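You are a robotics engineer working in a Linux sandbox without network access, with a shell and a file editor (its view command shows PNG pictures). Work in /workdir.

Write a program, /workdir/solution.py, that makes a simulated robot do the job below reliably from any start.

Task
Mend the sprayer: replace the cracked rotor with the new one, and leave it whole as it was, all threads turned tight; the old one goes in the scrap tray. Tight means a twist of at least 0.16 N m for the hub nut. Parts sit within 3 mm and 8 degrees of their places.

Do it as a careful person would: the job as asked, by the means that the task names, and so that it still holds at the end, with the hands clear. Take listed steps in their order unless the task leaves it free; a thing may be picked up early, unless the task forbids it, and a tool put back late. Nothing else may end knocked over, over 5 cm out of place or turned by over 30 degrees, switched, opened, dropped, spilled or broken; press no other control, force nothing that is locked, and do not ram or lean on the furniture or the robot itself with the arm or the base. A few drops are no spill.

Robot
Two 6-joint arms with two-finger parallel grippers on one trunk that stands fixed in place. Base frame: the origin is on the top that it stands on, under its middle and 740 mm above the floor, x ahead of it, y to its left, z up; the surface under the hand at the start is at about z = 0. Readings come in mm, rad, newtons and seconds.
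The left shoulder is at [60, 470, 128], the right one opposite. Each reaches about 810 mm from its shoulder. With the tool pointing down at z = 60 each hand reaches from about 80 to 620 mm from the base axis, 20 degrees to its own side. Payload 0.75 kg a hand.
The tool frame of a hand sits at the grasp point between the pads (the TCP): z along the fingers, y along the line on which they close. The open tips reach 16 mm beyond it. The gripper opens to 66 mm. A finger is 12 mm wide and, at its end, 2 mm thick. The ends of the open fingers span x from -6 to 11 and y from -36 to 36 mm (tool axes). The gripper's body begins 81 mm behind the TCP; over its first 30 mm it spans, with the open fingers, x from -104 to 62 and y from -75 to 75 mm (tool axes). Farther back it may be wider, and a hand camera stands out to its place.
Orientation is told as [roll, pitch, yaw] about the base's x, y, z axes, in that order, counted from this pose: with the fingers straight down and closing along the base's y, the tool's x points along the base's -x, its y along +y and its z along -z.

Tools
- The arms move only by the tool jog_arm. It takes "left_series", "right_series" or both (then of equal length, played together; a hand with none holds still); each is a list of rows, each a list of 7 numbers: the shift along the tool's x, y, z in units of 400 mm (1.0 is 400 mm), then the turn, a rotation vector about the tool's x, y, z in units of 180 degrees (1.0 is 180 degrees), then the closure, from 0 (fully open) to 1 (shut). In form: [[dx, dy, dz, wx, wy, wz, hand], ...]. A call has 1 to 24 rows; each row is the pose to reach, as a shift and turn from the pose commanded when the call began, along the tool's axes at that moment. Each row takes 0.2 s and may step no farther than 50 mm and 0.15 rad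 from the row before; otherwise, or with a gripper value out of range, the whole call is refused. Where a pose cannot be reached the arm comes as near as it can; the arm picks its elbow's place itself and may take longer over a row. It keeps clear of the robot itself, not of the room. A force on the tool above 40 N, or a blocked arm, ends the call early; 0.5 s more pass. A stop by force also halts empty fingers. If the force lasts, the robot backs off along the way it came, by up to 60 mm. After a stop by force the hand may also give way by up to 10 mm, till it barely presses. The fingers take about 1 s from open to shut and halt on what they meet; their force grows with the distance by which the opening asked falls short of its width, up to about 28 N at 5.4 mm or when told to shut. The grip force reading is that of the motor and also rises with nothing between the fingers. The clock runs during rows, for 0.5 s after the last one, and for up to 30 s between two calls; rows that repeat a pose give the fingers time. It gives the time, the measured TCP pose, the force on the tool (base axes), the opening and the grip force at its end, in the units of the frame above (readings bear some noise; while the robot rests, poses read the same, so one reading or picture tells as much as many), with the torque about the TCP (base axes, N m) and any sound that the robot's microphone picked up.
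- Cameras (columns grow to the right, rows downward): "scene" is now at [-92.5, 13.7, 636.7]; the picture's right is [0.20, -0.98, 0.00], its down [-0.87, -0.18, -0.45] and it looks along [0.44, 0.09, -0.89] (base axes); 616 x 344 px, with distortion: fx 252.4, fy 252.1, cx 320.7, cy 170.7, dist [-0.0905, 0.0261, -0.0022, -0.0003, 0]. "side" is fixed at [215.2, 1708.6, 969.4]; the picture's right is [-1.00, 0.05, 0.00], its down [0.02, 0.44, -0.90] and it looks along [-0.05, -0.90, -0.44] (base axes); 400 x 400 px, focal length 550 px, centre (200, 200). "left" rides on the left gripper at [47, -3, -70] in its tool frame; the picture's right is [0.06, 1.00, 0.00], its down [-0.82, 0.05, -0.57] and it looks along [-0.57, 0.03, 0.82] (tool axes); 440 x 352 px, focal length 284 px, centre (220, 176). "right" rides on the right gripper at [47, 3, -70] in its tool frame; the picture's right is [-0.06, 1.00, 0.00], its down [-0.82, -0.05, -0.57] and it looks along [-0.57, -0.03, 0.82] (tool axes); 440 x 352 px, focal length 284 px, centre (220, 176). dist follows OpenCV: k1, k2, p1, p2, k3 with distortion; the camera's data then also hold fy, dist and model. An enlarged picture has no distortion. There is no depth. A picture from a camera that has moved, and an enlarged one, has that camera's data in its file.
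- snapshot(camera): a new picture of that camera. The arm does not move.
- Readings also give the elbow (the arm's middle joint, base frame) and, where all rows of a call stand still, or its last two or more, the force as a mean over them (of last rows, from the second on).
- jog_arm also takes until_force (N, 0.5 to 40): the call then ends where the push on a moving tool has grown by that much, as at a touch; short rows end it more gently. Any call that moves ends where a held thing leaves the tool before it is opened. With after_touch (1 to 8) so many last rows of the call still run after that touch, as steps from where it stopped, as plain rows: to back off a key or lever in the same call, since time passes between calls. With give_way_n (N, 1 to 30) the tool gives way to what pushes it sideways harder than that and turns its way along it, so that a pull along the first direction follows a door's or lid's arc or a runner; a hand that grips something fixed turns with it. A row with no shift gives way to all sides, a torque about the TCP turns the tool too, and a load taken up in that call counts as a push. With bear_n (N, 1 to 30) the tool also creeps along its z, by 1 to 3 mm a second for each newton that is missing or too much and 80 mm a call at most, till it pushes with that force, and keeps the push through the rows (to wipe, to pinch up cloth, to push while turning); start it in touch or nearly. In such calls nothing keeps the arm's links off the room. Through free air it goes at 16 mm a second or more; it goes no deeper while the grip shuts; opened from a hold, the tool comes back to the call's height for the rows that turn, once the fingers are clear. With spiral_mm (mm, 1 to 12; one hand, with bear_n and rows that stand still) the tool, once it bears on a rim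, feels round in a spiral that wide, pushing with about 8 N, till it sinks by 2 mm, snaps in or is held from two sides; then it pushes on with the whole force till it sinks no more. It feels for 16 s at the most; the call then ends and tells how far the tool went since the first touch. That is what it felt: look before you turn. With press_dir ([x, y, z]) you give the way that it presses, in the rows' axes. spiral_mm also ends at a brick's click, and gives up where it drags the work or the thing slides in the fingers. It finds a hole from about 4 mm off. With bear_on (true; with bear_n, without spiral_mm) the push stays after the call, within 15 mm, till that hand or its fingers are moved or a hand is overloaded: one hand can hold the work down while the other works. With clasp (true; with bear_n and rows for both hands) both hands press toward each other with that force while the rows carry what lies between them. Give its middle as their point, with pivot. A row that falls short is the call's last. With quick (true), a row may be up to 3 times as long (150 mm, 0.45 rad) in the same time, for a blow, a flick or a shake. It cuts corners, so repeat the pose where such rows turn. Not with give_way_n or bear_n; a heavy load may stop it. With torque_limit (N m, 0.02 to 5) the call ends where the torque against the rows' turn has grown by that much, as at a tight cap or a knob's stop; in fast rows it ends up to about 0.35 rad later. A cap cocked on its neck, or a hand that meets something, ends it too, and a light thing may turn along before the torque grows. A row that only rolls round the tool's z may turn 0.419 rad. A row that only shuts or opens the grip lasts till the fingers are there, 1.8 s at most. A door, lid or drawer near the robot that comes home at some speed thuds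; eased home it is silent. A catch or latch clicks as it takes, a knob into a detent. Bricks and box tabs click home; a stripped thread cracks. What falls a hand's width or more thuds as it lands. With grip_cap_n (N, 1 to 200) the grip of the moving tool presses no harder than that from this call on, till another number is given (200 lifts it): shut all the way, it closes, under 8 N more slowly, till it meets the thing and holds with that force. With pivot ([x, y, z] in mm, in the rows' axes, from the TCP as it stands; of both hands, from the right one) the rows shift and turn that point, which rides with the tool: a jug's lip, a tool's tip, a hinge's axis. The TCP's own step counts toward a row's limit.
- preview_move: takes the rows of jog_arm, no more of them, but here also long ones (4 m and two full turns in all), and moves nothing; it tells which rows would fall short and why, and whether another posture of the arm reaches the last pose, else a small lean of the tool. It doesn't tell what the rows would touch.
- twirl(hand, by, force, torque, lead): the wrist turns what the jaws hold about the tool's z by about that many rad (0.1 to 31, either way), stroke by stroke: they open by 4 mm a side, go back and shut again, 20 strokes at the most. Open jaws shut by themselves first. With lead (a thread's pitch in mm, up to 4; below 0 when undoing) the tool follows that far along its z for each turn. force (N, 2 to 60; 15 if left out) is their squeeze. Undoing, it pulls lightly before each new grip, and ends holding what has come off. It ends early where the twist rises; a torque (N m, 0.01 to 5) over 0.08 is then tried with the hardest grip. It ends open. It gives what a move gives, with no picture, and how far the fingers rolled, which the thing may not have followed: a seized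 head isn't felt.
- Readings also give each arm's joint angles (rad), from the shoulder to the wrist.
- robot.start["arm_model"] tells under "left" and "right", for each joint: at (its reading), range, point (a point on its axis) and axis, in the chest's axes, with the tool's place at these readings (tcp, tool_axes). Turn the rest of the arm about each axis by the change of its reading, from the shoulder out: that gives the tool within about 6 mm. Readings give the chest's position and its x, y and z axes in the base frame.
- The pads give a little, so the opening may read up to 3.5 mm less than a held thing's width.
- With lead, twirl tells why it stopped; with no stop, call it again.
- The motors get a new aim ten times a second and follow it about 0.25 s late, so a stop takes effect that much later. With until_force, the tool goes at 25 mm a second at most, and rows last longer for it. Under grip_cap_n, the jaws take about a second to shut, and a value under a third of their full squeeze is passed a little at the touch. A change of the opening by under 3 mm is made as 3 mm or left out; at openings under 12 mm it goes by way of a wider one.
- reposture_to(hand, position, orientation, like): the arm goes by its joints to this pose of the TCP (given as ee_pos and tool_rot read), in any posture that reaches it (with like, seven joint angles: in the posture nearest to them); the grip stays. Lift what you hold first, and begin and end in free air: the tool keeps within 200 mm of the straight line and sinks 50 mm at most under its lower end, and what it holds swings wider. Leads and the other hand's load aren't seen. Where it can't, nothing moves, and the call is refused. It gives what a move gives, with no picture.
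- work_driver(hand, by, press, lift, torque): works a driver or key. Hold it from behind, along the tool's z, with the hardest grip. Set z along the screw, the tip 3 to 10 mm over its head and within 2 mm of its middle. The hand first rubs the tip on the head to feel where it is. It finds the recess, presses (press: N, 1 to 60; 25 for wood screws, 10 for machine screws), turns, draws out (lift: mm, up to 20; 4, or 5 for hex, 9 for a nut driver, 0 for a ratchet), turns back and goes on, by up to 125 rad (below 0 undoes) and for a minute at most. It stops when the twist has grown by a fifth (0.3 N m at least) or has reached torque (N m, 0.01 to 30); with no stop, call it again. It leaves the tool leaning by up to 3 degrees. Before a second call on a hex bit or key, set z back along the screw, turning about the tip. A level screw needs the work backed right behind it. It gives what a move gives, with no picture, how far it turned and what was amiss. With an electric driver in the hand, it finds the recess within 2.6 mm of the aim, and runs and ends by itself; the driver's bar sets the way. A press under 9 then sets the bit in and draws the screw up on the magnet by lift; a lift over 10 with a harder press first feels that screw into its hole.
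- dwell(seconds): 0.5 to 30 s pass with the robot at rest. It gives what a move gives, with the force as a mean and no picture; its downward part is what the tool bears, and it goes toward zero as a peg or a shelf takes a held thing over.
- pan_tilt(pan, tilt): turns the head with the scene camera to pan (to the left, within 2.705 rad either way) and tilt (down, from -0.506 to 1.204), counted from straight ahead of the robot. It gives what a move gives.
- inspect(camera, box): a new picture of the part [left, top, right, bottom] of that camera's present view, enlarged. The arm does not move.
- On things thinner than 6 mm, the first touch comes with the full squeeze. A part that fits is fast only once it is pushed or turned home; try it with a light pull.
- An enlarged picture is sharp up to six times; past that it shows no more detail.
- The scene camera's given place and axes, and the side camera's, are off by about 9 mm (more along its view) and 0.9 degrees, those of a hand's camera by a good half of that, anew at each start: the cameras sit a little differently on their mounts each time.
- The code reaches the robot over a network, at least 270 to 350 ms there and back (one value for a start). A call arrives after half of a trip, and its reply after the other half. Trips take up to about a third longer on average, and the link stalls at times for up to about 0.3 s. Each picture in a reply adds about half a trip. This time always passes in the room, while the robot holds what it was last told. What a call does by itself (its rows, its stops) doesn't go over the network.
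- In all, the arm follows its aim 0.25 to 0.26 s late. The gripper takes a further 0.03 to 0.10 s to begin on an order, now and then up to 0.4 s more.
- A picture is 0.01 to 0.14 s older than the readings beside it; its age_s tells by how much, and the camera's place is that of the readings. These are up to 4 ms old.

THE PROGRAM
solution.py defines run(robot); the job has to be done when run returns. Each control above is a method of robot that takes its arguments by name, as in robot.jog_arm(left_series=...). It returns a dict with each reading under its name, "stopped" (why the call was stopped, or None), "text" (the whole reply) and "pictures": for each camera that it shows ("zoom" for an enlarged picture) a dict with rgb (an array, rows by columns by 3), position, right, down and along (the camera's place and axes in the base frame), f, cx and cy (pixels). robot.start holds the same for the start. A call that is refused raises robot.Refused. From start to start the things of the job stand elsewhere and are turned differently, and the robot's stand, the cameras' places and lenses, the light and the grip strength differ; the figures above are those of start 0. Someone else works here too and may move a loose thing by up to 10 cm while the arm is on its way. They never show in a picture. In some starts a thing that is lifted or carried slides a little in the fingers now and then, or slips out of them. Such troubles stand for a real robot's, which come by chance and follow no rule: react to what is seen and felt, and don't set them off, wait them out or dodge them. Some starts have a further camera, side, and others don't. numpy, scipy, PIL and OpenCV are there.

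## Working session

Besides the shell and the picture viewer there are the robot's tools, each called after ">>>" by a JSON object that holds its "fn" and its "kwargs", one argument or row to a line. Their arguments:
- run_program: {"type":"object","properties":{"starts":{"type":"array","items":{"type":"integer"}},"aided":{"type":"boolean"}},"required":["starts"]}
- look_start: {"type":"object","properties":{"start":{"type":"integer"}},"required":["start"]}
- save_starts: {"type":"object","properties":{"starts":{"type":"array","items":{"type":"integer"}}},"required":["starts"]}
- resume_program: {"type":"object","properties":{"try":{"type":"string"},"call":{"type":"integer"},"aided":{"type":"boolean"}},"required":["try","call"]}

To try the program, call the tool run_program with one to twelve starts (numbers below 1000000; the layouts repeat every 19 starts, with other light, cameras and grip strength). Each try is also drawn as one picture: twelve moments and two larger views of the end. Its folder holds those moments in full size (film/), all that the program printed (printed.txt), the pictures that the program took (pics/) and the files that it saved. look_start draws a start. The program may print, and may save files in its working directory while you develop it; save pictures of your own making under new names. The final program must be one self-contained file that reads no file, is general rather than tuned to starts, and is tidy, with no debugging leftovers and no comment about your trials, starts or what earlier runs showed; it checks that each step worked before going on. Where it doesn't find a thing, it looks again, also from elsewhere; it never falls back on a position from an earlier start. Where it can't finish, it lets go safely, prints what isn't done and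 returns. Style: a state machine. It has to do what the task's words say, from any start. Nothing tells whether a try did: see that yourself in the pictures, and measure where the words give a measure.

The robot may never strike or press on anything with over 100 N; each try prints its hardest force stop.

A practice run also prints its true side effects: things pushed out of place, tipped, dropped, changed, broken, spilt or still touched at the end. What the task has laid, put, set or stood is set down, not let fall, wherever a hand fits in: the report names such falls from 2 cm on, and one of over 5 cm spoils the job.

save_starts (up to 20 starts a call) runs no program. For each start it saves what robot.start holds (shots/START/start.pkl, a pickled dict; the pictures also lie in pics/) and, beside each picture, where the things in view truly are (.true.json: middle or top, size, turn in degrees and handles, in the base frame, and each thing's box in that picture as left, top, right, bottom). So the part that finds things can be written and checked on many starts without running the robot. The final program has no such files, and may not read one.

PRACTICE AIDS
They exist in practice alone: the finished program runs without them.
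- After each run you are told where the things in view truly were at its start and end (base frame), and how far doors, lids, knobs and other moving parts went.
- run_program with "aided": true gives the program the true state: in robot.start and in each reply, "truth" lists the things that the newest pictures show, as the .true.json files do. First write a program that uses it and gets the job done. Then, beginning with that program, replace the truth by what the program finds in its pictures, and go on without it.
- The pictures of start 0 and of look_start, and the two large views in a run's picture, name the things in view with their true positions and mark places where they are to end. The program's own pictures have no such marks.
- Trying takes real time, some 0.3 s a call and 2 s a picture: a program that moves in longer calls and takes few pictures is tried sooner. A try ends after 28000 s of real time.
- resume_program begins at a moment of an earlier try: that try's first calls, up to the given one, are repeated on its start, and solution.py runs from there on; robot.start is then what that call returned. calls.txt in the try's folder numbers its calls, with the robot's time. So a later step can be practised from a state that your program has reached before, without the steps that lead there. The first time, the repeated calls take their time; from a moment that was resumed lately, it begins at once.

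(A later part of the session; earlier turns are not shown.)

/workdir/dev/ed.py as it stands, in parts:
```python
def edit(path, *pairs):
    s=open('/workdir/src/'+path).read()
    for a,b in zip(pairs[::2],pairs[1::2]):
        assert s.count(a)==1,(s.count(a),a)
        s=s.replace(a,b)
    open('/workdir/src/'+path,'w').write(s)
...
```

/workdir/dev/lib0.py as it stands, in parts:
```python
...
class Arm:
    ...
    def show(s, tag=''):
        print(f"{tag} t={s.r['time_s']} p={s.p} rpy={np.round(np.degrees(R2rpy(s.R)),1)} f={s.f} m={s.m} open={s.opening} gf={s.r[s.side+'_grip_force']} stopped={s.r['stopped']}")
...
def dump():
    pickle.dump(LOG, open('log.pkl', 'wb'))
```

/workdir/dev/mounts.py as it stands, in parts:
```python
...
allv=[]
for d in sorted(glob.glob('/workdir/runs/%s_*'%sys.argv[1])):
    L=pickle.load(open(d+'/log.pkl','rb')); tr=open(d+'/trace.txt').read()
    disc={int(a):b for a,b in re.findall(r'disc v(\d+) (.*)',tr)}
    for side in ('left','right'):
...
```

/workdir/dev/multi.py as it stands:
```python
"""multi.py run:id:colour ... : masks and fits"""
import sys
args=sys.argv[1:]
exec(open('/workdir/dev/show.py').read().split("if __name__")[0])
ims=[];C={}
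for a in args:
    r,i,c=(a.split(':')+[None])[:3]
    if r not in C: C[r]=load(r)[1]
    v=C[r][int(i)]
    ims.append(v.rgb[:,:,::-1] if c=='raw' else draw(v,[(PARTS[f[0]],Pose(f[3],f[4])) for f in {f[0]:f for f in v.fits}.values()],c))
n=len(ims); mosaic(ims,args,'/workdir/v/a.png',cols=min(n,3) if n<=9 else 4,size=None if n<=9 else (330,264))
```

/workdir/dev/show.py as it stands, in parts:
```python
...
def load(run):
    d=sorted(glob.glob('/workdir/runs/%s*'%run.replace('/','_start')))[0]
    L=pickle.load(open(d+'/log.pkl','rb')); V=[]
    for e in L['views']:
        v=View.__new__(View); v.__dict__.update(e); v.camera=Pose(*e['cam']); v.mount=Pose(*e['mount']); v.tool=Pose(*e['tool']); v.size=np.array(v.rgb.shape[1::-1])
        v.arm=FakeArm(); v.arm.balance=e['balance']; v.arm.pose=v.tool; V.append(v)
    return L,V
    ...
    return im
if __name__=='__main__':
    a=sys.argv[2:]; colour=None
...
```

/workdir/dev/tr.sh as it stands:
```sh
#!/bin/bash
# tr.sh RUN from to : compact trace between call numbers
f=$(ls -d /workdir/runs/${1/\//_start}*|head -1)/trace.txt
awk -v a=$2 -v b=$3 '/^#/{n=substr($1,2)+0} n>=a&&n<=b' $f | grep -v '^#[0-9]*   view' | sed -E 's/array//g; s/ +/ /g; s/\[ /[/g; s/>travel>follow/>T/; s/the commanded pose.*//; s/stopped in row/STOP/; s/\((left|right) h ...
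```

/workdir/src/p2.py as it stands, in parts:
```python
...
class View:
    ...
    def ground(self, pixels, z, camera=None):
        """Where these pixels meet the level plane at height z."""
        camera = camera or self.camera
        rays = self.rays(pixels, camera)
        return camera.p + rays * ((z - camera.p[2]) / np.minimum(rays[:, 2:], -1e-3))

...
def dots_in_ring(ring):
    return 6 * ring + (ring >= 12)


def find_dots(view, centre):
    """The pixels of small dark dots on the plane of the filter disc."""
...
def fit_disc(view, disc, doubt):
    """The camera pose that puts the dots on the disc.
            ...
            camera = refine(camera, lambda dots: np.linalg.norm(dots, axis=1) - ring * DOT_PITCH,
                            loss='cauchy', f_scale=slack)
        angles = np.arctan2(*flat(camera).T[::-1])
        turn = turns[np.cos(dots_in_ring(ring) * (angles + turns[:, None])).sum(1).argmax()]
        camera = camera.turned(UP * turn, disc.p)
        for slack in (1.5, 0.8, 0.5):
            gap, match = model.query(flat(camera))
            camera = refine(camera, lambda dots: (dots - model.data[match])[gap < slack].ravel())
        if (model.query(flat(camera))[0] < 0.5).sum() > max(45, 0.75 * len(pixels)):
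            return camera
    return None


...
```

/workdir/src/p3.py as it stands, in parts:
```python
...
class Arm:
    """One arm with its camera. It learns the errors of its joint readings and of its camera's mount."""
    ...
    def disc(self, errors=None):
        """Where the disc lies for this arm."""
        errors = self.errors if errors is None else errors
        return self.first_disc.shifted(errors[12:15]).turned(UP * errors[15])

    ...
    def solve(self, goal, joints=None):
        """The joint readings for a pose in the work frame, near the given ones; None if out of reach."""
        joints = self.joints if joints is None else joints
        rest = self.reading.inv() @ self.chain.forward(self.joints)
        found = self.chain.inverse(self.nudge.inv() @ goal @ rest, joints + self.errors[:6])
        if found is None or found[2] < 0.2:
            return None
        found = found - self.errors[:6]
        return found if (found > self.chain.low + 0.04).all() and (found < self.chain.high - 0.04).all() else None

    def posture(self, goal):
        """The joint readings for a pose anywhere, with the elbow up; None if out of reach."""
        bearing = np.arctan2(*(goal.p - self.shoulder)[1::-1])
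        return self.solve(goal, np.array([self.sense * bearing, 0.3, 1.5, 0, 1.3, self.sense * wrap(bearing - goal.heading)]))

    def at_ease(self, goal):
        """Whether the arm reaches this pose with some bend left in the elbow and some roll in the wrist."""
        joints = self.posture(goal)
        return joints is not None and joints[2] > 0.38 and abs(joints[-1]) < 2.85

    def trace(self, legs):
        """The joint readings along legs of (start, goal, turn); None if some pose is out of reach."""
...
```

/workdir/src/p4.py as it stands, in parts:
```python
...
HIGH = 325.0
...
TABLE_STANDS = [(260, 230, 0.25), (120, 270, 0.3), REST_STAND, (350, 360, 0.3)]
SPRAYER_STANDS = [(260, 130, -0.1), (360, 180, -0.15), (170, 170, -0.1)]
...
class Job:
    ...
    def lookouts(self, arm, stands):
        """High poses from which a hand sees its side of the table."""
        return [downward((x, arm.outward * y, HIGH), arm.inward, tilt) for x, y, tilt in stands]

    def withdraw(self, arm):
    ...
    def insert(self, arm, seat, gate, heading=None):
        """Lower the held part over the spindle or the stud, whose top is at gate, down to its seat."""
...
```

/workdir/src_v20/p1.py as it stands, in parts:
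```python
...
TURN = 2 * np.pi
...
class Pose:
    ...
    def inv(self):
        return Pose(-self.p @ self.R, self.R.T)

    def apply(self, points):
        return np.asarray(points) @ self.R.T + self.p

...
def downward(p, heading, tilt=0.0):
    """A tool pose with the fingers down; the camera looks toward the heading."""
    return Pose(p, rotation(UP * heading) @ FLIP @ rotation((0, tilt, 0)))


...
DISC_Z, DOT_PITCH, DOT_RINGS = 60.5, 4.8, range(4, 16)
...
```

```bash
cd /workdir && dev/tr.sh 022/55 165 200 200; tail -3 runs/022_start55/trace.txt; dev/tr.sh 022/65 178 200 200; tail -3 runs/022_start65/trace.txt
```

```text
#165 310s r scrap_old_rotor>find>T n19 | [354.6 -305.8 235.2] h89 t(0.7 23.0) f[-3.3 -3.9 -3.4] mz0.03 o51.0 q7 -0.97 
 fit v41 scrap tray [359.5 -297.6 -5.3] h7 t(0.4 -0.1) edged 0.57 fill 0.88 spill 0.00 play 0.6 TRUE [360.0, -307.0, 18.0] y10.0 t0
#167 315s r scrap_old_rotor>toward n16 | [370.9 -302.5 86.6] h7 t(-1.5 -23.5) f[4.4 2.5 -1.7] mz-0.03 o51.0 q7 0.63 
#168 317s r scrap_old_rotor>set_down>toward n3 until | [363. -296.9 68.2] h8 t(-0.0 -24.9) f[0.6 0.1 1. ] mz-0.05 o51.0 q7 0.69 
 fit v42 cracked rotor [363.5 -296.7 45.6] h-173 t(0.3 1.9) edged 0.90 fill 0.93 spill 0.03 play 0.3 hold [9.4 -0.2 20. ] TRUE [377.0, -299.0, 80.0] y-171.0 t3
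#170 320s r scrap_old_rotor>set_down>toward n8 until | [361.2 -297.5 31.6] h9 t(-0.1 -23.2) f[0.5 0.7 0.9] mz-0.03 o51.0 q7 0.70 
#171 322s r scrap_old_rotor>touch_down>toward n4 until | [361.1 -297.1 24.1] h8 t(0.4 -23.2) f[0.1 0.7 1.5] mz-0.08 o51.0 q7 0.72
#172 325s r scrap_old_rotor>touch_down>press n8 bear_,press | [361.5 -298.2 16.1] h8 t(0.4 -23.3) f[0.5 0.6 1.7] mz-0.08 o51.0 q7 0.73
#173 326s r scrap_old_rotor>release>grip n2 | [360.7 -298.3 15.4] h8 t(0.4 -23.3) f[1.3 1. 1.8] mz-0.10 o65.9 q7 0.73
#174 329s r scrap_old_rotor>set_down n7 | [355. -300.7 69.8] h8 t(0.3 -21.9) f[0.1 -0.1 -2.9] mz0.03 o65.9 q7 0.61 
 fit v43 cracked rotor [360.6 -298. -19.1] h-173 t(-0.9 1.5) edged 0.92 fill 0.97 spill 0.01 play 0.3 TRUE [373.0, -304.0, 15.0] y-171.0 t0
#176 334s r scrap_old_rotor>find>T n19 | [358.1 -296.9 246.5] h90 t(-0.4 22.3) f[-3.2 -3.8 -2.8] mz0.04 o65.9 q7 -0.97 
 fit v44 scrap tray [348.2 -302. -28.5] h7 t(-0.0 0.1) edged 0.84 fill 0.98 spill 0.01 play 0.6 TRUE [360.0, -307.0, 18.0] y10.0 t0
#178 336s l give_up>release>grip n2 | [217.7 342.1 326.7] h-90 t(0.8 16.0) f[-0.3 0.2 0.9] mz0.00 o65.8 q7 -0.81
#179 338s r give_up>release>grip n2 | [358.6 -296.8 247.4] h90 t(-0.5 22.3) f[-2.3 -3.5 -1.7] mz0.05 o65.9 q7 -0.97
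disc [394.2 52.5 60.5] h-90 t(0.0 0.0) cpu 19.965845684
left [0.9 0.2 -0.2 -3.1 1.4 1.9] [5.6 2.9 -2.4] [0.2 0.1 -0.3] [12.3 22.7 -0.6 0. ] [1.03, 0.97, 152.71]
right [-0.8 0. -0.5 2.3 1.9 -1.3] [4.5 -1. -2.1] [-0.1 0.1 0.3] [-21.1 0.1 -0. 0. ] [1.06, 0.96, 156.91]
disc [394.2  52.5  60.5] h-90 t(0.0 0.0) cpu 19.965845684
left [ 0.9  0.2 -0.2 -3.1  1.4  1.9] [ 5.6  2.9 -2.4] [ 0.2  0.1 -0.3] [12.3 22.7 -0.6  0. ] [1.03, 0.97, 152.71]
right [-0.8  0.  -0.5  2.3  1.9 -1.3] [ 4.5 -1.  -2.1] [-0.1  0.1  0.3] [-21.1   0.1  -0.    0. ] [1.06, 0.96, 156.91]
#178 326s r scrap_old_rotor>set_down>toward n4 until | [508.3 -234.5 46.8] h-0 t(0.6 -23.4) f[0.2 0.7 0.7] mz-0.01 o51.0 q7 0.80 
 fit v41 cracked rotor [508.3 -234.5 26.8] h179 t(-0.6 0.4) edged 0.94 fill 0.93 spill 0.00 play 0.3 hold [7.7 -0.1 17.2] TRUE [517.0, -227.0, 55.0] y-179.0 t3
#180 329s r scrap_old_rotor>set_down>toward n7 until | [507.6 -234.6 12.4] h-0 t(0.3 -23.4) f[0.4 1.4 0.8] mz-0.01 o51.0 q7 0.84 
#181 331s r scrap_old_rotor>touch_down>toward n5 until | [507.1 -236.3 7.2] h-0 t(0.5 -23.3) f[0. 0.6 9.4] mz0.06 o51.0 q7 0.84
#182 333s r scrap_old_rotor>touch_down>press n8 bear_,press | [505.8 -237.7 7.6] h-0 t(0.0 -23.0) f[1.4 0.9 2.2] mz0.03 o51.0 q7 0.84
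#183 335s r scrap_old_rotor>release>grip n2 | [507.1 -242.9 7.8] h-1 t(-0.1 -22.7) f[0. -0.8 2.1] mz0.07 o66.0 q7 0.83
#184 337s r scrap_old_rotor>set_down n7 | [505.4 -250.7 58.4] h-1 t(-1.2 -21.2) f[-0.2 0.6 -2.9] mz0.06 o66.0 q7 0.76 
 fit v42 cracked rotor [504.6 -240.4 -13.5] h179 t(-1.0 0.9) edged 0.88 fill 0.97 spill 0.00 play 0.2 TRUE [513.0, -235.0, 15.0] y-179.0 t0
#186 339s r scrap_old_rotor>find>T n2 | [507.9 -251.7 90.8] h-1 t(-1.3 -21.3) f[0.7 -0.2 -2.1] mz0.02 o66.0 q7 0.74 
#187 344s r scrap_old_rotor>find>T n22 | [506. -245.6 214.5] h116 t(-1.7 11.0) f[-6.4 -3.4 -3.7] mz0.05 o66.0 q7 -1.49 
#188 347s r scrap_old_rotor>find>T n8 | [510. -242.6 242.6] h158 t(-0.3 23.2) f[7.9 4.9 2.7] mz-0.02 o66.0 q7 -2.15 
 fit v43 scrap tray [501.3 -238.2 -25.3] h-1 t(0.3 -0.6) edged 0.83 fill 1.00 spill 0.08 play 0.7 TRUE [512.0, -234.0, 18.0] y1.0 t0
#190 350s l give_up>release>grip n2 | [219.1 342.2 329.2] h-90 t(0.8 16.2) f[0.3 0.1 0.4] mz-0.02 o65.8 q7 -0.80
#191 351s r give_up>release>grip n2 | [509.7 -242.5 242.8] h158 t(-0.4 23.3) f[5.2 4.6 3.2] mz-0.02 o66.0 q7 -2.15
disc [396.3 46.7 60.5] h-90 t(0.0 0.0) cpu 17.591054961
left [-0.5 -0.2 0.2 2.2 -0. 0.3] [2.1 1.2 2.2] [0.1 0.3 0. ] [-14. -5.8 -1.4 -0. ] [0.94, 1.07, 105.48]
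right [0.3 0.4 -0.8 -4.5 0.6 -5.6] [0.5 -1.6 -3.7] [0.1 0.1 -0.2] [15.6 -9.4 -0.5 0.1] [0.96, 1.05, 127.1]
disc [396.3  46.7  60.5] h-90 t(0.0 0.0) cpu 17.591054961
left [-0.5 -0.2  0.2  2.2 -0.   0.3] [2.1 1.2 2.2] [0.1 0.3 0. ] [-14.   -5.8  -1.4  -0. ] [0.94, 1.07, 105.48]
right [ 0.3  0.4 -0.8 -4.5  0.6 -5.6] [ 0.5 -1.6 -3.7] [ 0.1  0.1 -0.2] [15.6 -9.4 -0.5  0.1] [0.96, 1.05, 127.1]
```

```bash
cd /workdir && dev/tr.sh 022/55 140 165 200; dev/tr.sh 022/65 150 177 200
```

```text
#140 269s r scrap_old_rotor>approach>T n16 | [398.4 50.9 155.2] h90 t(-0.4 -21.8) f[-5.3 -7.5 -2.6] mz0.01 o65.9 q7 -0.61
 disc v36 (([0.1, 0.3, 0.1]), ([-0., 0., -0.]))
 fit v36 cracked rotor [394.6 52.4 75.2] h-90 t(0.4 -0.0) edged 0.82 fill 0.97 spill 0.02 play 0.4 TRUE [398.0, 50.0, 86.0] y-90.0 t0
#143 274s r scrap_old_rotor>approach>toward n6 until | [397.3 53. 121. ] h89 t(1.0 -21.1) f[5.1 7.7 0.7] mz0.02 o65.9 q7 -0.63 STOP 4 the force on the tool changed by as muc
#144 275s r scrap_old_rotor>settle>toward n1 | [395.3 52. 119.8] h90 t(-0.1 -23.1) f[6.5 9.4 0.4] mz0.02 o65.9 q7 -0.66
 disc v37 (([-0.3, -0.4, -0.3]), ([0., -0., -0.]))
 fit v37 cracked rotor [394.6 52.7 74.8] h-90 t(-0.0 0.4) edged 0.77 fill 0.95 spill 0.00 play 0.3 TRUE [398.0, 50.0, 86.0] y-90.0 t0
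#146 278s r scrap_old_rotor>approach>toward n4 until | [394.8 53.2 110. ] h90 t(-0.3 -23.7) f[3.7 4.7 1.1] mz0.01 o65.9 q7 -0.68
#147 279s r scrap_old_rotor>settle>toward n2 until | [394.8 53.7 107.6] h90 t(-0.6 -23.7) f[1.1 1.8 1.2] mz-0.01 o65.9 q7 -0.69
#148 280s r scrap_old_rotor>settle>toward n1 until | [394.3 52.9 98.3] h90 t(0.0 -22.9) f[-3.2 -4.7 0.4] mz0.00 o65.9 q7 -0.69
#149 281s r scrap_old_rotor>settle>toward n1 | [394.2 52.8 97.9] h90 t(0.0 -22.9) f[1.2 2. 1.6] mz0.02 o65.9 q7 -0.69
#150 282s r scrap_old_rotor>settle>toward n1 | [394.4 52.4 93.3] h90 t(0.1 -22.9) f[1.3 2.8 0.9] mz0.04 o65.9 q7 -0.68
#151 284s r scrap_old_rotor>settle>toward n1 | [394.3 52. 93. ] h90 t(0.1 -22.7) f[-2.5 -1.7 -0.6] mz-0.01 o65.9 q7 -0.68
#152 285s r scrap_old_rotor>settle>toward n1 | [393.6 51.2 93.4] h90 t(0.3 -22.5) f[-4.1 -6.1 -1. ] mz-0.03 o65.9 q7 -0.68
 disc v38 (([-0.1, -0.2, -0.1]), ([0. , -0.1, -0. ]))
 fit v38 cracked rotor [394.5 52.9 75. ] h-90 t(-0.0 0.2) edged 0.80 fill 0.91 spill 0.00 play 0.3 TRUE [398.0, 50.0, 86.0] y-90.0 t0
#154 287s r scrap_old_rotor>settle>toward n1 | [394.2 51. 94.5] h90 t(0.1 -22.5) f[-2.1 -3.1 -0.1] mz0.04 o65.9 q7 -0.68
#155 288s r scrap_old_rotor>settle>toward n1 | [394. 52.7 97.4] h90 t(0.1 -23.0) f[-3.5 -6. -1.9] mz-0.03 o65.9 q7 -0.69
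#156 290s r scrap_old_rotor>close_on>grip n2 | [392.6 54.1 98.1] h90 t(-0.0 -23.1) f[-3.9 -5.5 0.2] mz-0.01 o51.0 q7 -0.68
#157 291s r scrap_old_rotor>lift>toward n5 | [391.9 53. 113.1] h90 t(0.3 -22.9) f[-4.7 -5.3 -2.1] mz-0.05 o51.0 q7 -0.67
#158 293s r scrap_old_rotor>lift>toward n5 | [392.9 53.2 138.3] h90 t(-0.3 -23.3) f[-5.2 -7.2 -3.4] mz-0.04 o51.0 q7 -0.65
#159 295s r scrap_old_rotor>lift>toward n5 | [392.7 53.9 159.5] h91 t(-0.5 -23.3) f[-5.8 -7.5 -3.2] mz0.01 o51.0 q7 -0.63
 disc v39 (([0.3, -5.9, -4.3]), ([3.2, -1.1, -1.8]))
 fit v39 cracked rotor [394.9 50.5 132.5] h-92 t(1.7 4.0) edged 0.78 fill 0.95 spill 0.00 play 0.4 hold [7.8 -0.2 21.4] TRUE [398.0, 52.0, 148.0] y-90.0 t1
#161 298s r scrap_old_rotor>take>lift n6 | [383.6 36.9 169.8] h89 t(-1.0 -25.6) f[5.5 8.1 1.3] mz0.00 o51.0 q7 -0.63 
#162 303s r scrap_old_rotor>T n17 | [349.8 -305.7 167.7] h11 t(1.5 -23.3) f[3.3 3. 0.3] mz0.01 o51.0 q7 0.45 
#163 304s r scrap_old_rotor>T n3 | [347.9 -306.3 106. ] h11 t(1.7 -24.1) f[0.3 0.4 1.9] mz-0.06 o51.0 q7 0.51 
 fit v40 cracked rotor [348.2 -305.7 82.8] h-170 t(-1.8 0.5) edged 0.89 fill 0.95 spill 0.06 play 0.3 hold [9.5 -0.2 20.1] TRUE [363.0, -307.0, 118.0] y-168.0 t1
 fit v40 scrap tray [354.4 -310.5 -5.1] h8 t(0.0 0.0) edged 0.42 fill 0.44 spill 0.10 play 100.0 TRUE [360.0, -307.0, 18.0] y10.0 t0
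 fit v40 scrap tray [475.9 -292.7 -5.6] h8 t(-0.0 0.0) edged 0.32 fill 0.41 spill 0.07 play 100.0 TRUE [360.0, -307.0, 18.0] y10.0 t0
#165 310s r scrap_old_rotor>find>T n19 | [354.6 -305.8 235.2] h89 t(0.7 23.0) f[-3.3 -3.9 -3.4] mz0.03 o51.0 q7 -0.97 
 fit v35 scrap tray [507.7 -237.1 -6.2] h0 t(0.2 0.3) edged 0.92 fill 1.00 spill 0.05 play 0.6 TRUE [512.0, -235.0, 18.0] y1.0 t0
#151 278s r scrap_old_rotor>release>grip n2 | [517.2 -242.8 237.4] h159 t(0.6 22.6) f[-4. -3.2 -2. ] mz-0.07 o66.0 q7 -2.10
#152 280s r scrap_old_rotor>approach>T n5 | [454.9 -142.2 237.3] h159 t(0.5 22.4) f[-4.7 -5.2 -3.9] mz0.08 o66.0 q7 -1.90
#153 284s r scrap_old_rotor>approach>T n17 | [459.6 -142.3 150. ] h90 t(0.8 -21.5) f[5.1 3.4 -0.2] mz0.06 o66.0 q7 -0.99
#154 287s r scrap_old_rotor>approach>T n9 | [398.7 45.9 159. ] h90 t(-0.1 -22.5) f[-6. -6.2 -2.9] mz0.00 o66.0 q7 -0.56
 disc v36 (([0.1, 0.5, 0.3]), ([-0.1, -0.1, -0. ]))
 fit v36 cracked rotor [396.7 47. 75. ] h-90 t(0.3 0.2) edged 0.85 fill 0.99 spill 0.01 play 0.5 TRUE [398.0, 50.0, 86.0] y-90.0 t0
#156 290s r scrap_old_rotor>approach>toward n6 until | [394.8 47.6 107.9] h90 t(0.6 -21.2) f[7.7 8.6 1.7] mz0.04 o66.0 q7 -0.59
#157 292s r scrap_old_rotor>settle>toward n2 until | [393.8 47.9 118.7] h90 t(-0.1 -22.7) f[6.1 7. 0.2] mz0.02 o66.0 q7 -0.60
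#158 293s r scrap_old_rotor>settle>toward n1 | [395.1 47.5 118.9] h90 t(-0.1 -22.7) f[3. 4.5 -0.4] mz-0.02 o66.0 q7 -0.60
 disc v37 (([-0.9, -0.4, -0.4]), ([-0. , -0. , 0.1]))
 fit v37 cracked rotor [396.8 47.4 74.6] h-90 t(0.5 -0.3) edged 0.79 fill 0.98 spill 0.00 play 0.3 TRUE [398.0, 50.0, 86.0] y-90.0 t0
#160 296s r scrap_old_rotor>approach>toward n4 until | [393.5 48.6 101.8] h90 t(0.0 -23.5) f[4.2 5.7 0.6] mz0.07 o66.0 q7 -0.62
#161 297s r scrap_old_rotor>settle>toward n1 | [394.2 47.4 100.4] h90 t(0.1 -23.3) f[-1.8 -1.3 -1.6] mz-0.04 o66.0 q7 -0.63
#162 298s r scrap_old_rotor>settle>toward n1 | [395.9 47.9 105.1] h90 t(-0.4 -23.4) f[-5. -6. -0.3] mz-0.02 o66.0 q7 -0.62
#163 299s r scrap_old_rotor>settle>toward n1 until | [396.7 48.3 102.4] h90 t(-0.5 -23.4) f[-2.9 -3.3 -0.3] mz-0.05 o66.0 q7 -0.62
#164 300s r scrap_old_rotor>settle>toward n1 | [397. 46.9 95.7] h90 t(-0.1 -22.8) f[-4.8 -4.7 -1. ] mz-0.05 o66.0 q7 -0.63
 disc v38 (([0.1, -0. , 0. ]), ([0., -0., 0.]))
 fit v38 cracked rotor [396.6 47.3 74.8] h-90 t(-0.0 -0.0) edged 0.77 fill 0.91 spill 0.00 play 0.3 TRUE [398.0, 50.0, 86.0] y-90.0 t0
#166 302s r scrap_old_rotor>settle>toward n1 | [397.1 46.9 95.6] h90 t(-0.0 -22.8) f[0.4 -0.8 0.5] mz-0.01 o66.0 q7 -0.63
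#167 304s r scrap_old_rotor>close_on>grip n2 | [395.7 48.1 94.2] h90 t(0.2 -23.1) f[1.6 0.8 4.1] mz0.06 o51.0 q7 -0.63
#168 306s r scrap_old_rotor>lift>toward n4 | [395. 46.6 104.8] h90 t(0.6 -22.5) f[-3.5 -2.7 -3.3] mz-0.04 o51.0 q7 -0.61
#169 308s r scrap_old_rotor>lift>toward n5 | [395.8 47.2 124.1] h90 t(0.3 -23.0) f[1.6 2.4 -0.4] mz0.03 o51.0 q7 -0.60
#170 310s r scrap_old_rotor>lift>toward n5 | [401.7 46.1 152.1] h90 t(-0.3 -23.6) f[-5.6 -6.7 -3. ] mz-0.01 o51.0 q7 -0.58
#171 311s r scrap_old_rotor>lift>toward n2 | [400.1 46.8 158.4] h90 t(0.2 -23.0) f[-6.4 -6.4 -3.3] mz0.00 o51.0 q7 -0.56
 disc v39 (([0.6, -6.4, -4.7]), ([3.2, -1. , -1.9]))
 fit v39 cracked rotor [402.5 42.1 134.5] h-93 t(1.0 3.7) edged 0.79 fill 0.94 spill 0.02 play 0.4 hold [6.2 -0.1 18.6] TRUE [404.0, 49.0, 150.0] y-91.0 t0
#173 314s r scrap_old_rotor>take>lift n6 | [391.1 27.8 168.2] h88 t(-0.0 -25.3) f[7.8 10.2 2. ] mz0.02 o51.0 q7 -0.56 
#174 318s r scrap_old_rotor>T n12 | [504.9 -239.4 170.6] h88 t(0.7 -26.4) f[-3.5 -0.7 -4. ] mz-0.03 o51.0 q7 -1.14 
#175 321s r scrap_old_rotor>T n13 | [504.8 -238.9 98.4] h2 t(2.4 -23.1) f[-3.3 -1.4 -1.6] mz0.02 o51.0 q7 0.68 
 fit v40 cracked rotor [504.3 -238.3 78.6] h-179 t(-2.0 -0.4) edged 0.88 fill 0.96 spill 0.02 play 0.3 hold [7.9 -0.1 17.3] TRUE [515.0, -229.0, 107.0] y-177.0 t2
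 fit v40 scrap tray [508.1 -240.4 -20.5] h-2 t(-0.0 -0.2) edged 0.64 fill 0.99 spill 0.20 play 84.6 TRUE [512.0, -235.0, 18.0] y1.0 t0
#177 324s r scrap_old_rotor>toward n3 | [509.4 -236.6 74.2] h-0 t(0.2 -23.0) f[-2.2 -2. -1.2] mz0.00 o51.0 q7 0.76 
```

```bash
cd /workdir && cat > dev/discq.py <<'E'
"""discq.py RUNNO : quality of the disc fits"""
import sys,re
args=sys.argv[1:]
exec(open('/workdir/dev/show.py').read().split("if __name__")[0])
from multiprocessing import Pool
model = np.concatenate([DOT_PITCH * k * np.exp(1j * np.arange(dots_in_ring(k)) * TURN / dots_in_ring(k)) for k in DOT_RINGS])
model = cKDTree(np.c_[model.real, model.imag])
def one(d):
    L,V=load(d.split('/')[-1].replace('_start','/')); disc=Pose(*L['disc']); tr=open(d+'/trace.txt').read(); out=[]
    res={int(a):b for a,b in re.findall(r'disc v(\d+) (.*)',tr)}
    for v in V:
        if v.id not in res or v.where.startswith('survey'): continue
        px=find_dots(v,disc.p)
        if len(px)<5: out.append((d[-7:],v.id,v.where,len(px),0,0,0,0)); continue
        flat=disc.inv().apply(v.ground(px,disc.p[2]))[:,:2]; gap=model.query(flat)[0]
        n=[float(x) for x in re.findall(r'-?\d+\.\d*',res[v.id])]
        out.append((d[-7:],v.id,v.where,len(px),(gap<0.5).mean(),np.sqrt((gap[gap<0.5]**2).mean()),np.sqrt(np.linalg.eigvalsh(np.cov(flat.T))).round(0),np.linalg.norm(n[3:]) if n else -1))
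    return out
if __name__=='__main__':
    R=sum(Pool(4).map(one,sorted(glob.glob('/workdir/runs/%s_*'%args[0]))),[])
    pickle.dump(R,open('/tmp/discq.pkl','wb'))
    for r in R:
        if r[3]<130 or r[4]<0.9 or r[5]>0.2 or r[7]>1 or r[7]<0: print(r[0],r[1],r[2][:50].ljust(50),r[3],'%.2f %.2f'%r[4:6],r[6],'%.1f'%r[7])
    print(len(R),[np.percentile([r[k] for r in R],[1,10,50,90,99]) for k in (3,4,5,7)])
E
nproc; time python3 dev/discq.py 022; python3 dev/multi.py 022/55:39:raw 022/65:39:raw 022/55:38:raw
```

```text
2
start28 38 scrap_old_rotor>take>grasp>approach                128 1.00 0.12 [16. 51.] 0.0
start28 39 scrap_old_rotor>take>lift>look_at_load             56 1.00 0.09 [10. 42.] 0.2
start39 39 scrap_old_rotor>take>lift>look_at_load             100 1.00 0.10 [15. 45.] 0.2
start39 70 tighten_nut>grip_nut>confirm                       95 0.98 0.16 [20. 50.] 0.1
start39 71 tighten_nut>grip_nut>confirm                       96 0.98 0.16 [20. 50.] 0.1
start39 72 tighten_nut>grip_nut>confirm                       113 0.98 0.16 [24. 43.] 0.1
start39 73 tighten_nut>grip_nut>confirm                       118 0.97 0.15 [25. 43.] 0.0
start39 74 tighten_nut>grip_nut>confirm                       104 0.96 0.14 [24. 47.] 0.0
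start39 75 tighten_nut>grip_nut>confirm                       123 0.96 0.15 [26. 44.] 0.0
start39 76 tighten_nut>grip_nut>confirm                       123 0.94 0.15 [28. 45.] 0.0
start46 39 scrap_old_rotor>take>lift>look_at_load             77 0.84 0.25 [13. 58.] 3.8
start46 40 scrap_old_rotor>take>lift>look_at_load             66 0.97 0.10 [11. 59.] 3.8
start46 71 tighten_nut>grip_nut>confirm                       113 0.98 0.14 [22. 46.] 0.1
start46 72 tighten_nut>grip_nut>confirm                       120 0.99 0.14 [23. 47.] 0.0
start46 73 tighten_nut>grip_nut>confirm                       128 0.99 0.15 [24. 45.] 0.0
start46 74 tighten_nut>grip_nut>confirm                       126 1.00 0.15 [24. 46.] 0.0
start46 75 tighten_nut>grip_nut>confirm                       123 0.98 0.16 [25. 43.] 0.0
start46 76 tighten_nut>grip_nut>confirm                       123 0.99 0.15 [24. 45.] 0.0
start47 39 scrap_old_rotor>take>lift>look_at_load             61 0.98 0.10 [11. 62.] 0.2
start47 66 fit_ring>fit_on_spindle>insert>look_at_load        112 1.00 0.14 [15. 43.] 0.1
start47 67 fit_ring>fit_on_spindle>insert>look_at_load        129 0.99 0.15 [29. 42.] 0.1
start47 78 tighten_nut>grip_nut>confirm                       125 1.00 0.15 [24. 44.] 0.2
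start47 79 tighten_nut>grip_nut>confirm                       124 0.98 0.14 [24. 44.] 0.1
start47 82 tighten_nut>grip_nut>confirm                       126 1.00 0.14 [23. 44.] 0.0
start47 83 tighten_nut>grip_nut>confirm                       129 1.00 0.14 [24. 43.] 0.0
start47 84 tighten_nut>grip_nut>confirm                       118 1.00 0.14 [23. 41.] 0.0
start55 39 scrap_old_rotor>take>lift>look_at_load             85 0.82 0.25 [13. 58.] 3.8
start58 38 scrap_old_rotor>take>grasp>approach                128 1.00 0.12 [14. 50.] 0.1
start58 39 scrap_old_rotor>take>lift>look_at_load             67 1.00 0.11 [12. 54.] 0.1
start60 72 tighten_nut>grip_nut>confirm                       128 0.99 0.14 [17. 48.] 0.4
start60 75 tighten_nut>grip_nut>confirm                       128 0.99 0.14 [17. 46.] 0.1
start60 77 tighten_nut>grip_nut>confirm                       125 0.99 0.14 [17. 47.] 0.0
start60 78 tighten_nut>grip_nut>confirm                       126 0.99 0.15 [17. 46.] 0.0
start63 70 tighten_nut>grip_nut>confirm                       118 0.97 0.14 [16. 46.] 0.3
start63 71 tighten_nut>grip_nut>confirm                       110 0.98 0.14 [15. 46.] 0.0
start63 72 tighten_nut>grip_nut>confirm                       106 0.99 0.14 [14. 46.] 0.0
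start63 73 tighten_nut>grip_nut>confirm                       108 1.00 0.15 [17. 48.] 0.1
start63 74 tighten_nut>grip_nut>confirm                       105 0.98 0.14 [14. 47.] 0.2
start63 75 tighten_nut>grip_nut>confirm                       107 0.98 0.14 [16. 42.] 0.2
start63 76 tighten_nut>grip_nut>confirm                       99 0.98 0.16 [17. 45.] 0.1
start63 77 tighten_nut>confirm                                107 1.00 0.15 [33. 45.] 0.3
start65 39 scrap_old_rotor>take>lift>look_at_load             75 0.80 0.25 [12. 57.] 3.9
start66 38 scrap_old_rotor>take>grasp>approach                124 0.98 0.13 [14. 52.] 0.1
start66 39 scrap_old_rotor>take>lift>look_at_load             56 1.00 0.10 [10. 58.] 0.1
start66 70 tighten_nut>grip_nut>confirm                       122 1.00 0.14 [23. 45.] 0.2
start66 74 tighten_nut>grip_nut>confirm                       129 1.00 0.15 [19. 42.] 0.0
start66 75 tighten_nut>grip_nut>confirm                       122 1.00 0.15 [18. 42.] 0.0
start66 76 tighten_nut>grip_nut>confirm                       127 1.00 0.15 [17. 40.] 0.1
start68 48 fit_new_rotor>fit_on_spindle>insert>look_at_load   89 1.00 0.13 [26. 54.] 0.0
start68 79 tighten_nut>confirm                                128 0.99 0.15 [24. 45.] 0.5
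start74 39 scrap_old_rotor>take>lift>look_at_load             62 1.00 0.11 [11. 60.] 0.1
start74 70 start_nut>take>lift>look_at_load                   126 1.00 0.14 [17. 45.] 0.1
start74 75 tighten_nut>grip_nut>confirm                       125 1.00 0.15 [24. 43.] 0.0
start74 77 tighten_nut>grip_nut>confirm                       129 1.00 0.14 [24. 42.] 0.1
start74 78 tighten_nut>grip_nut>confirm                       121 1.00 0.15 [23. 42.] 0.0
start74 79 tighten_nut>grip_nut>confirm                       119 1.00 0.15 [22. 39.] 0.1
start74 80 tighten_nut>grip_nut>confirm                       112 1.00 0.15 [20. 38.] 0.0
start74 81 tighten_nut>grip_nut>confirm                       115 1.00 0.15 [23. 40.] 0.0
457 [array([ 66.56, 126.  , 221.  , 311.  , 347.44]), array([0.96, 0.98, 0.99, 1.  , 1.  ]), array([0.1 , 0.12, 0.12, 0.15, 0.16]), array([0.  , 0.  , 0.  , 0.22, 0.59])]
real	0m10.220s
user	0m16.086s
sys	0m2.913s
```

View /workdir/v/a.png

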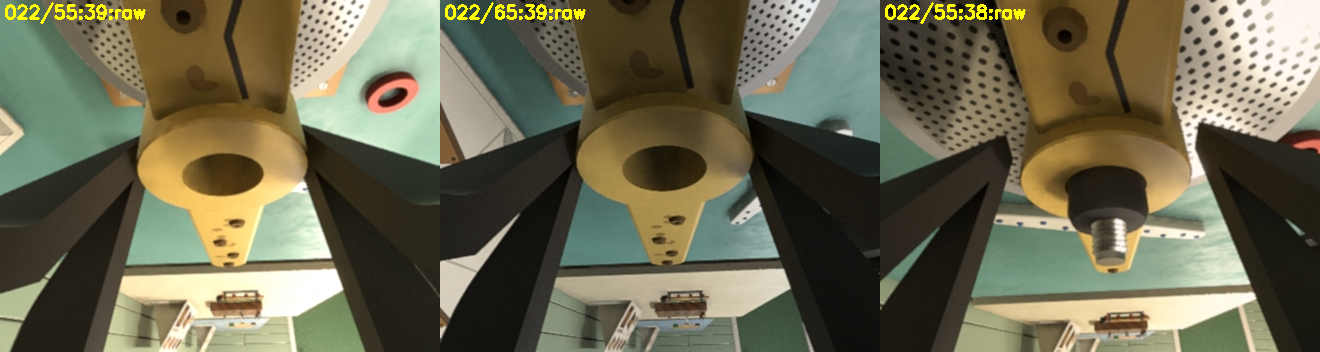

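```bash
cd /workdir && cat > /tmp/m.py <<'E'
import sys
exec(open('/workdir/dev/show.py').read().split("if __name__")[0])
L,V=load('022/55')
class R: start=dict(L['start'])
R.start['pictures']={s:dict(position=[0,0,0],right=[1,0,0],down=[0,1,0],along=[0,0,1]) for s in ('left','right')}
for side in ('left','right'):
    a=Arm(R,side); print(a.chain.low,a.chain.high)
    for x,y,t in TABLE_STANDS+SPRAYER_STANDS:
        print(side,x,y,t,a.posture(downward((x,a.outward*y,HIGH),a.inward,t)))
E
python3 /tmp/m.py
sed -i 's/ or v.where.startswith(.survey.): continue/: continue/' dev/discq.py
cat > /tmp/s.py <<'E'
import sys,re
exec(open('/workdir/dev/show.py').read().split("if __name__")[0])
model = np.concatenate([DOT_PITCH * k * np.exp(1j * np.arange(dots_in_ring(k)) * TURN / dots_in_ring(k)) for k in DOT_RINGS])
model = cKDTree(np.c_[model.real, model.imag])
for d in sorted(glob.glob('/workdir/runs/022_*')):
    L,V=load(d.split('/')[-1].replace('_start','/')); disc=Pose(*L['disc']); tr=open(d+'/trace.txt').read(); out=[]
    res={int(a):b for a,b in re.findall(r'disc v(\d+) (.*)',tr)}
    for v in V:
        if v.id in res and v.where.startswith('survey'):
            c=fit_disc(v,disc,3 if v.K[0,0]>300 else 1); px=find_dots(v,disc.p)
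            if c is None: out.append('None(%d)'%len(px)); continue
            gap=model.query(disc.inv().apply(v.ground(px,disc.p[2],c))[:,:2])[0]
            out.append('%s%d %.2f %.2f'%('z' if v.K[0,0]>300 else '',len(px),(gap<0.5).mean(),np.median(gap)))
    print(d[-7:],' | '.join(out))
E
python3 /tmp/s.py
```

```text
[-3.05 -1.82  0.03 -3.05 -1.83 -3.05] [3.05 1.22 3.11 3.05 2.2  3.05]
left 260 230 0.25 [ 0.97  0.02  1.24 -0.16  2.08 -0.67]
left 120 270 0.3 [ 1.34 -0.27  1.56 -0.08  2.14 -0.26]
left 220 340 0.3 [ 0.87 -0.33  1.61 -0.22  2.08 -0.79]
left 350 360 0.3 [ 0.53 -0.04  1.32 -0.28  2.   -1.14]
left 260 130 -0.1 [ 1.01  0.13  1.08  0.05  1.85 -0.54]
left 360 180 -0.15 [ 0.72  0.2   0.98  0.12  1.86 -0.82]
left 170 170 -0.1 [ 1.2  -0.15  1.41  0.04  1.78 -0.36]
[-3.05 -1.82  0.03 -3.05 -1.83 -3.05] [3.05 1.22 3.11 3.05 2.2  3.05]
right 260 230 0.25 [ 0.97  0.02  1.24 -0.16  2.08 -0.67]
right 120 270 0.3 [ 1.34 -0.27  1.56 -0.08  2.14 -0.26]
right 220 340 0.3 [ 0.87 -0.33  1.61 -0.22  2.08 -0.79]
right 350 360 0.3 [ 0.53 -0.04  1.32 -0.29  2.   -1.14]
right 260 130 -0.1 [ 1.01  0.13  1.08  0.05  1.85 -0.54]
right 360 180 -0.15 [ 0.72  0.21  0.98  0.12  1.86 -0.82]
right 170 170 -0.1 [ 1.2  -0.15  1.41  0.04  1.78 -0.36]
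start28 z300 1.00 0.10 | 407 1.00 0.11 | 63 1.00 0.09 | z382 0.99 0.10 | 433 0.99 0.12 | 231 0.99 0.10 | 343 1.00 0.10
start39 z275 1.00 0.10 | 395 1.00 0.10 | 110 0.98 0.10 | z388 0.99 0.10 | 433 0.98 0.11 | 235 0.97 0.10 | 311 0.98 0.10
start46 z283 1.00 0.10 | 409 1.00 0.10 | 92 0.99 0.09 | z377 0.99 0.10 | 430 1.00 0.11 | 234 0.97 0.11 | 318 0.99 0.10
start47 z369 0.99 0.10 | 423 0.99 0.11 | 75 0.97 0.09 | z380 1.00 0.10 | 420 1.00 0.10 | 237 1.00 0.10 | 324 0.99 0.09
start55 z299 1.00 0.10 | 392 1.00 0.11 | 115 0.99 0.10 | z383 0.99 0.10 | 421 1.00 0.11 | 245 0.99 0.10 | 341 1.00 0.10
start58 z307 0.99 0.10 | 426 0.99 0.10 | 94 0.99 0.10 | z390 0.99 0.10 | 435 0.99 0.11 | 249 0.98 0.10 | 355 0.99 0.10
start60 z417 1.00 0.10 | 393 1.00 0.11 | 210 1.00 0.09 | z442 1.00 0.10 | 418 1.00 0.10 | 242 1.00 0.10 | 324 0.99 0.10
start63 z413 1.00 0.10 | 380 1.00 0.11 | 215 1.00 0.09 | z435 1.00 0.09 | 427 1.00 0.11 | 227 0.99 0.10 | 317 1.00 0.09
start65 z288 1.00 0.10 | 401 1.00 0.11 | 105 1.00 0.10 | z380 1.00 0.10 | 394 1.00 0.12 | 222 1.00 0.11 | 316 1.00 0.10
start66 z303 0.99 0.10 | 426 0.98 0.11 | 64 0.98 0.08 | z374 1.00 0.10 | 418 1.00 0.11 | 183 1.00 0.11 | 311 1.00 0.10
start68 z262 1.00 0.10 | 360 1.00 0.11 | 318 1.00 0.10 | z426 1.00 0.09 | 423 1.00 0.11 | 240 1.00 0.10 | 328 1.00 0.09
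start74 z306 1.00 0.10 | 429 0.99 0.11 | 142 1.00 0.10 | z379 0.99 0.10 | 423 1.00 0.10 | 220 1.00 0.11 | 319 1.00 0.10
```

```bash
cd /workdir && python3 - <<'E'
import sys; sys.path.insert(0,'dev'); from ed import *
edit('p2.py',
'''max(45, 0.75 * len(pixels))''','''0.9 * len(pixels)''')
edit('p3.py',
'''        if found is None or found[2] < 0.2:
            return None
        found = found - self.errors[:6]
        return found if (found > self.chain.low + 0.04).all() and (found < self.chain.high - 0.04).all() else None
''','''        if found is None:
            return None
        found = found - self.errors[:6]
        low, high = self.chain.low + (0.04, 0.04, 0.16, 0.04, 0.04, 0.04), self.chain.high - 0.04
        within = (found > np.minimum(low, self.joints - 0.02)) & (found < np.maximum(high, self.joints + 0.02))
        return found if within.all() else None
''',
'''        return joints is not None and joints[2] > 0.38 and abs(joints[-1]) < 2.85
''','''        return joints is not None and joints[2] > 0.38 and abs(joints[-1]) < 2.85
''')
edit('p4.py',
'''        return [downward((x, arm.outward * y, HIGH), arm.inward, tilt) for x, y, tilt in stands]
''','''        choices = [[downward((x, arm.outward * y, HIGH), arm.inward, tilt - less) for less in (0, 0.1, 0.2, 0.3)]
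                   for x, y, tilt in stands]
        return [next(filter(arm.at_ease, poses), poses[-1]) for poses in choices]
''')
E
grep -n "slipped\|recover" runs/022_start47/trace.txt | head -3; grep -n "recover" runs/022_start74/trace.txt | head -3
```

```text
256:#203 384s l recover>release>grip n2  | [399.7 221.7 161.3] h-11 t(-0.1 -0.4) f[-1.3  2.5 -0.9] mz0.01 o66.0 q7 0.44  
257:#204 385s l recover n1 until | [399.3 221.9 165.8] h-11 t(-0.0 -0.1) f[-2.   1.2 -2.2] mz-0.03 o66.0 q7 0.44  
258:#205 389s l recover>find>travel>follow n15  | [396.3 221.7 241.9] h-90 t(0.3 22.5) f[-2.8  1.8 -2.2] mz-0.06 o66.0 q7 -0.88  
```

```bash
cd /workdir && dev/tr.sh 022/47 194 212 200; grep -n "start_nut" runs/022_start74/trace.txt | sed -n '1p;$p' | cut -c1-60
```

```text
#194 369s l fit_new_rotor>settle>toward n1 | [397.5 225.2 18.5] h-11 t(0.2 0.2) f[-2.4 1.7 0.1] mz-0.01 o65.8 q7 0.44
#195 370s l fit_new_rotor>settle>toward n1 | [399.5 223.6 20.5] h-11 t(0.0 0.1) f[-2.5 2.4 -0.5] mz-0.01 o65.8 q7 0.44
 fit v46 new rotor [395.9 224.7 -0. ] h169 t(0.1 0.4) edged 0.91 fill 0.98 spill 0.00 play 0.2 TRUE [389.0, 226.0, 11.0] y169.0 t0
#197 373s l fit_new_rotor>close_on>grip n2 | [399.3 222.7 20.9] h-11 t(-0.1 0.1) f[-3.6 1.5 0.6] mz-0.01 o51.1 q7 0.44
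#198 375s l fit_new_rotor>lift>toward n5 | [397.3 224.3 29.3] h-11 t(0.5 1.5) f[0.3 0.4 -4.1] mz-0.02 o51.1 q7 0.44
#199 377s l fit_new_rotor>lift>toward n5 | [399.7 221.6 48.8] h-11 t(-0.2 0.3) f[-0.1 0.2 -3.6] mz0.00 o51.1 q7 0.44
#200 379s l fit_new_rotor>lift>toward n5 | [398.7 221.9 69.4] h-11 t(-0.6 -0.2) f[-0.7 -1.1 -2.7] mz0.00 o51.1 q7 0.44
 fit v47 new rotor [395. 222.8 49. ] h169 t(0.4 0.7) edged 0.91 fill 0.99 spill 0.10 play 0.1 hold [4. 0.1 20.4] TRUE [387.0, 224.0, 60.0] y169.0 t0
#202 382s l fit_new_rotor>insert>T n4 | [399.8 221.3 160.8] h-11 t(-0.3 -0.6) f[1.2 -0.3 -2.5] mz-0.02 o8.1 q7 0.44 STOP 4 the held thing left the tool; the comman
#203 384s l recover>release>grip n2 | [399.7 221.7 161.3] h-11 t(-0.1 -0.4) f[-1.3 2.5 -0.9] mz0.01 o66.0 q7 0.44 
#204 385s l recover n1 until | [399.3 221.9 165.8] h-11 t(-0.0 -0.1) f[-2. 1.2 -2.2] mz-0.03 o66.0 q7 0.44 
#205 389s l recover>find>T n15 | [396.3 221.7 241.9] h-90 t(0.3 22.5) f[-2.8 1.8 -2.2] mz-0.06 o66.0 q7 -0.88 
 fit v48 new rotor [397.8 224.7 0.1] h169 t(0.2 0.3) edged 1.00 fill 0.98 spill 0.00 play 0.7 TRUE [388.0, 226.0, 11.0] y169.0 t0
#207 392s l fit_new_rotor>release>grip n2 | [396.6 221.9 242.4] h-90 t(0.4 22.6) f[-2.6 1.4 -1.7] mz-0.01 o66.0 q7 -0.88
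#208 396s l fit_new_rotor>approach>T n15 | [401. 223. 155.8] h-11 t(0.2 0.8) f[4.3 -3.3 0.4] mz0.00 o66.0 q7 0.43
#209 398s l fit_new_rotor>approach>T n3 | [401.5 223.3 93.5] h-11 t(-0.2 -0.5) f[0.9 -0.9 1.5] mz0.03 o66.0 q7 0.44
 fit v49 new rotor [395.2 224.3 -0.1] h170 t(0.0 0.1) edged 0.98 fill 0.98 spill 0.00 play 0.2 TRUE [388.0, 226.0, 11.0] y169.0 t0
#211 401s l fit_new_rotor>approach>toward n8 until | [397.8 226. 48.3] h-11 t(-0.0 -0.1) f[0.7 -0.8 2. ] mz-0.01 o66.0 q7 0.44
#212 403s l fit_new_rotor>settle>toward n1 | [396.7 225.8 45.3] h-10 t(0.3 0.1) f[-1.3 1.3 0. ] mz0.03 o66.0 q7 0.46
348:#266 449s l start_nut>take>grasp>release>grip n2  | [391
439:#335 560s l start_nut>leave_nut>release>grip n2  | [393.
```

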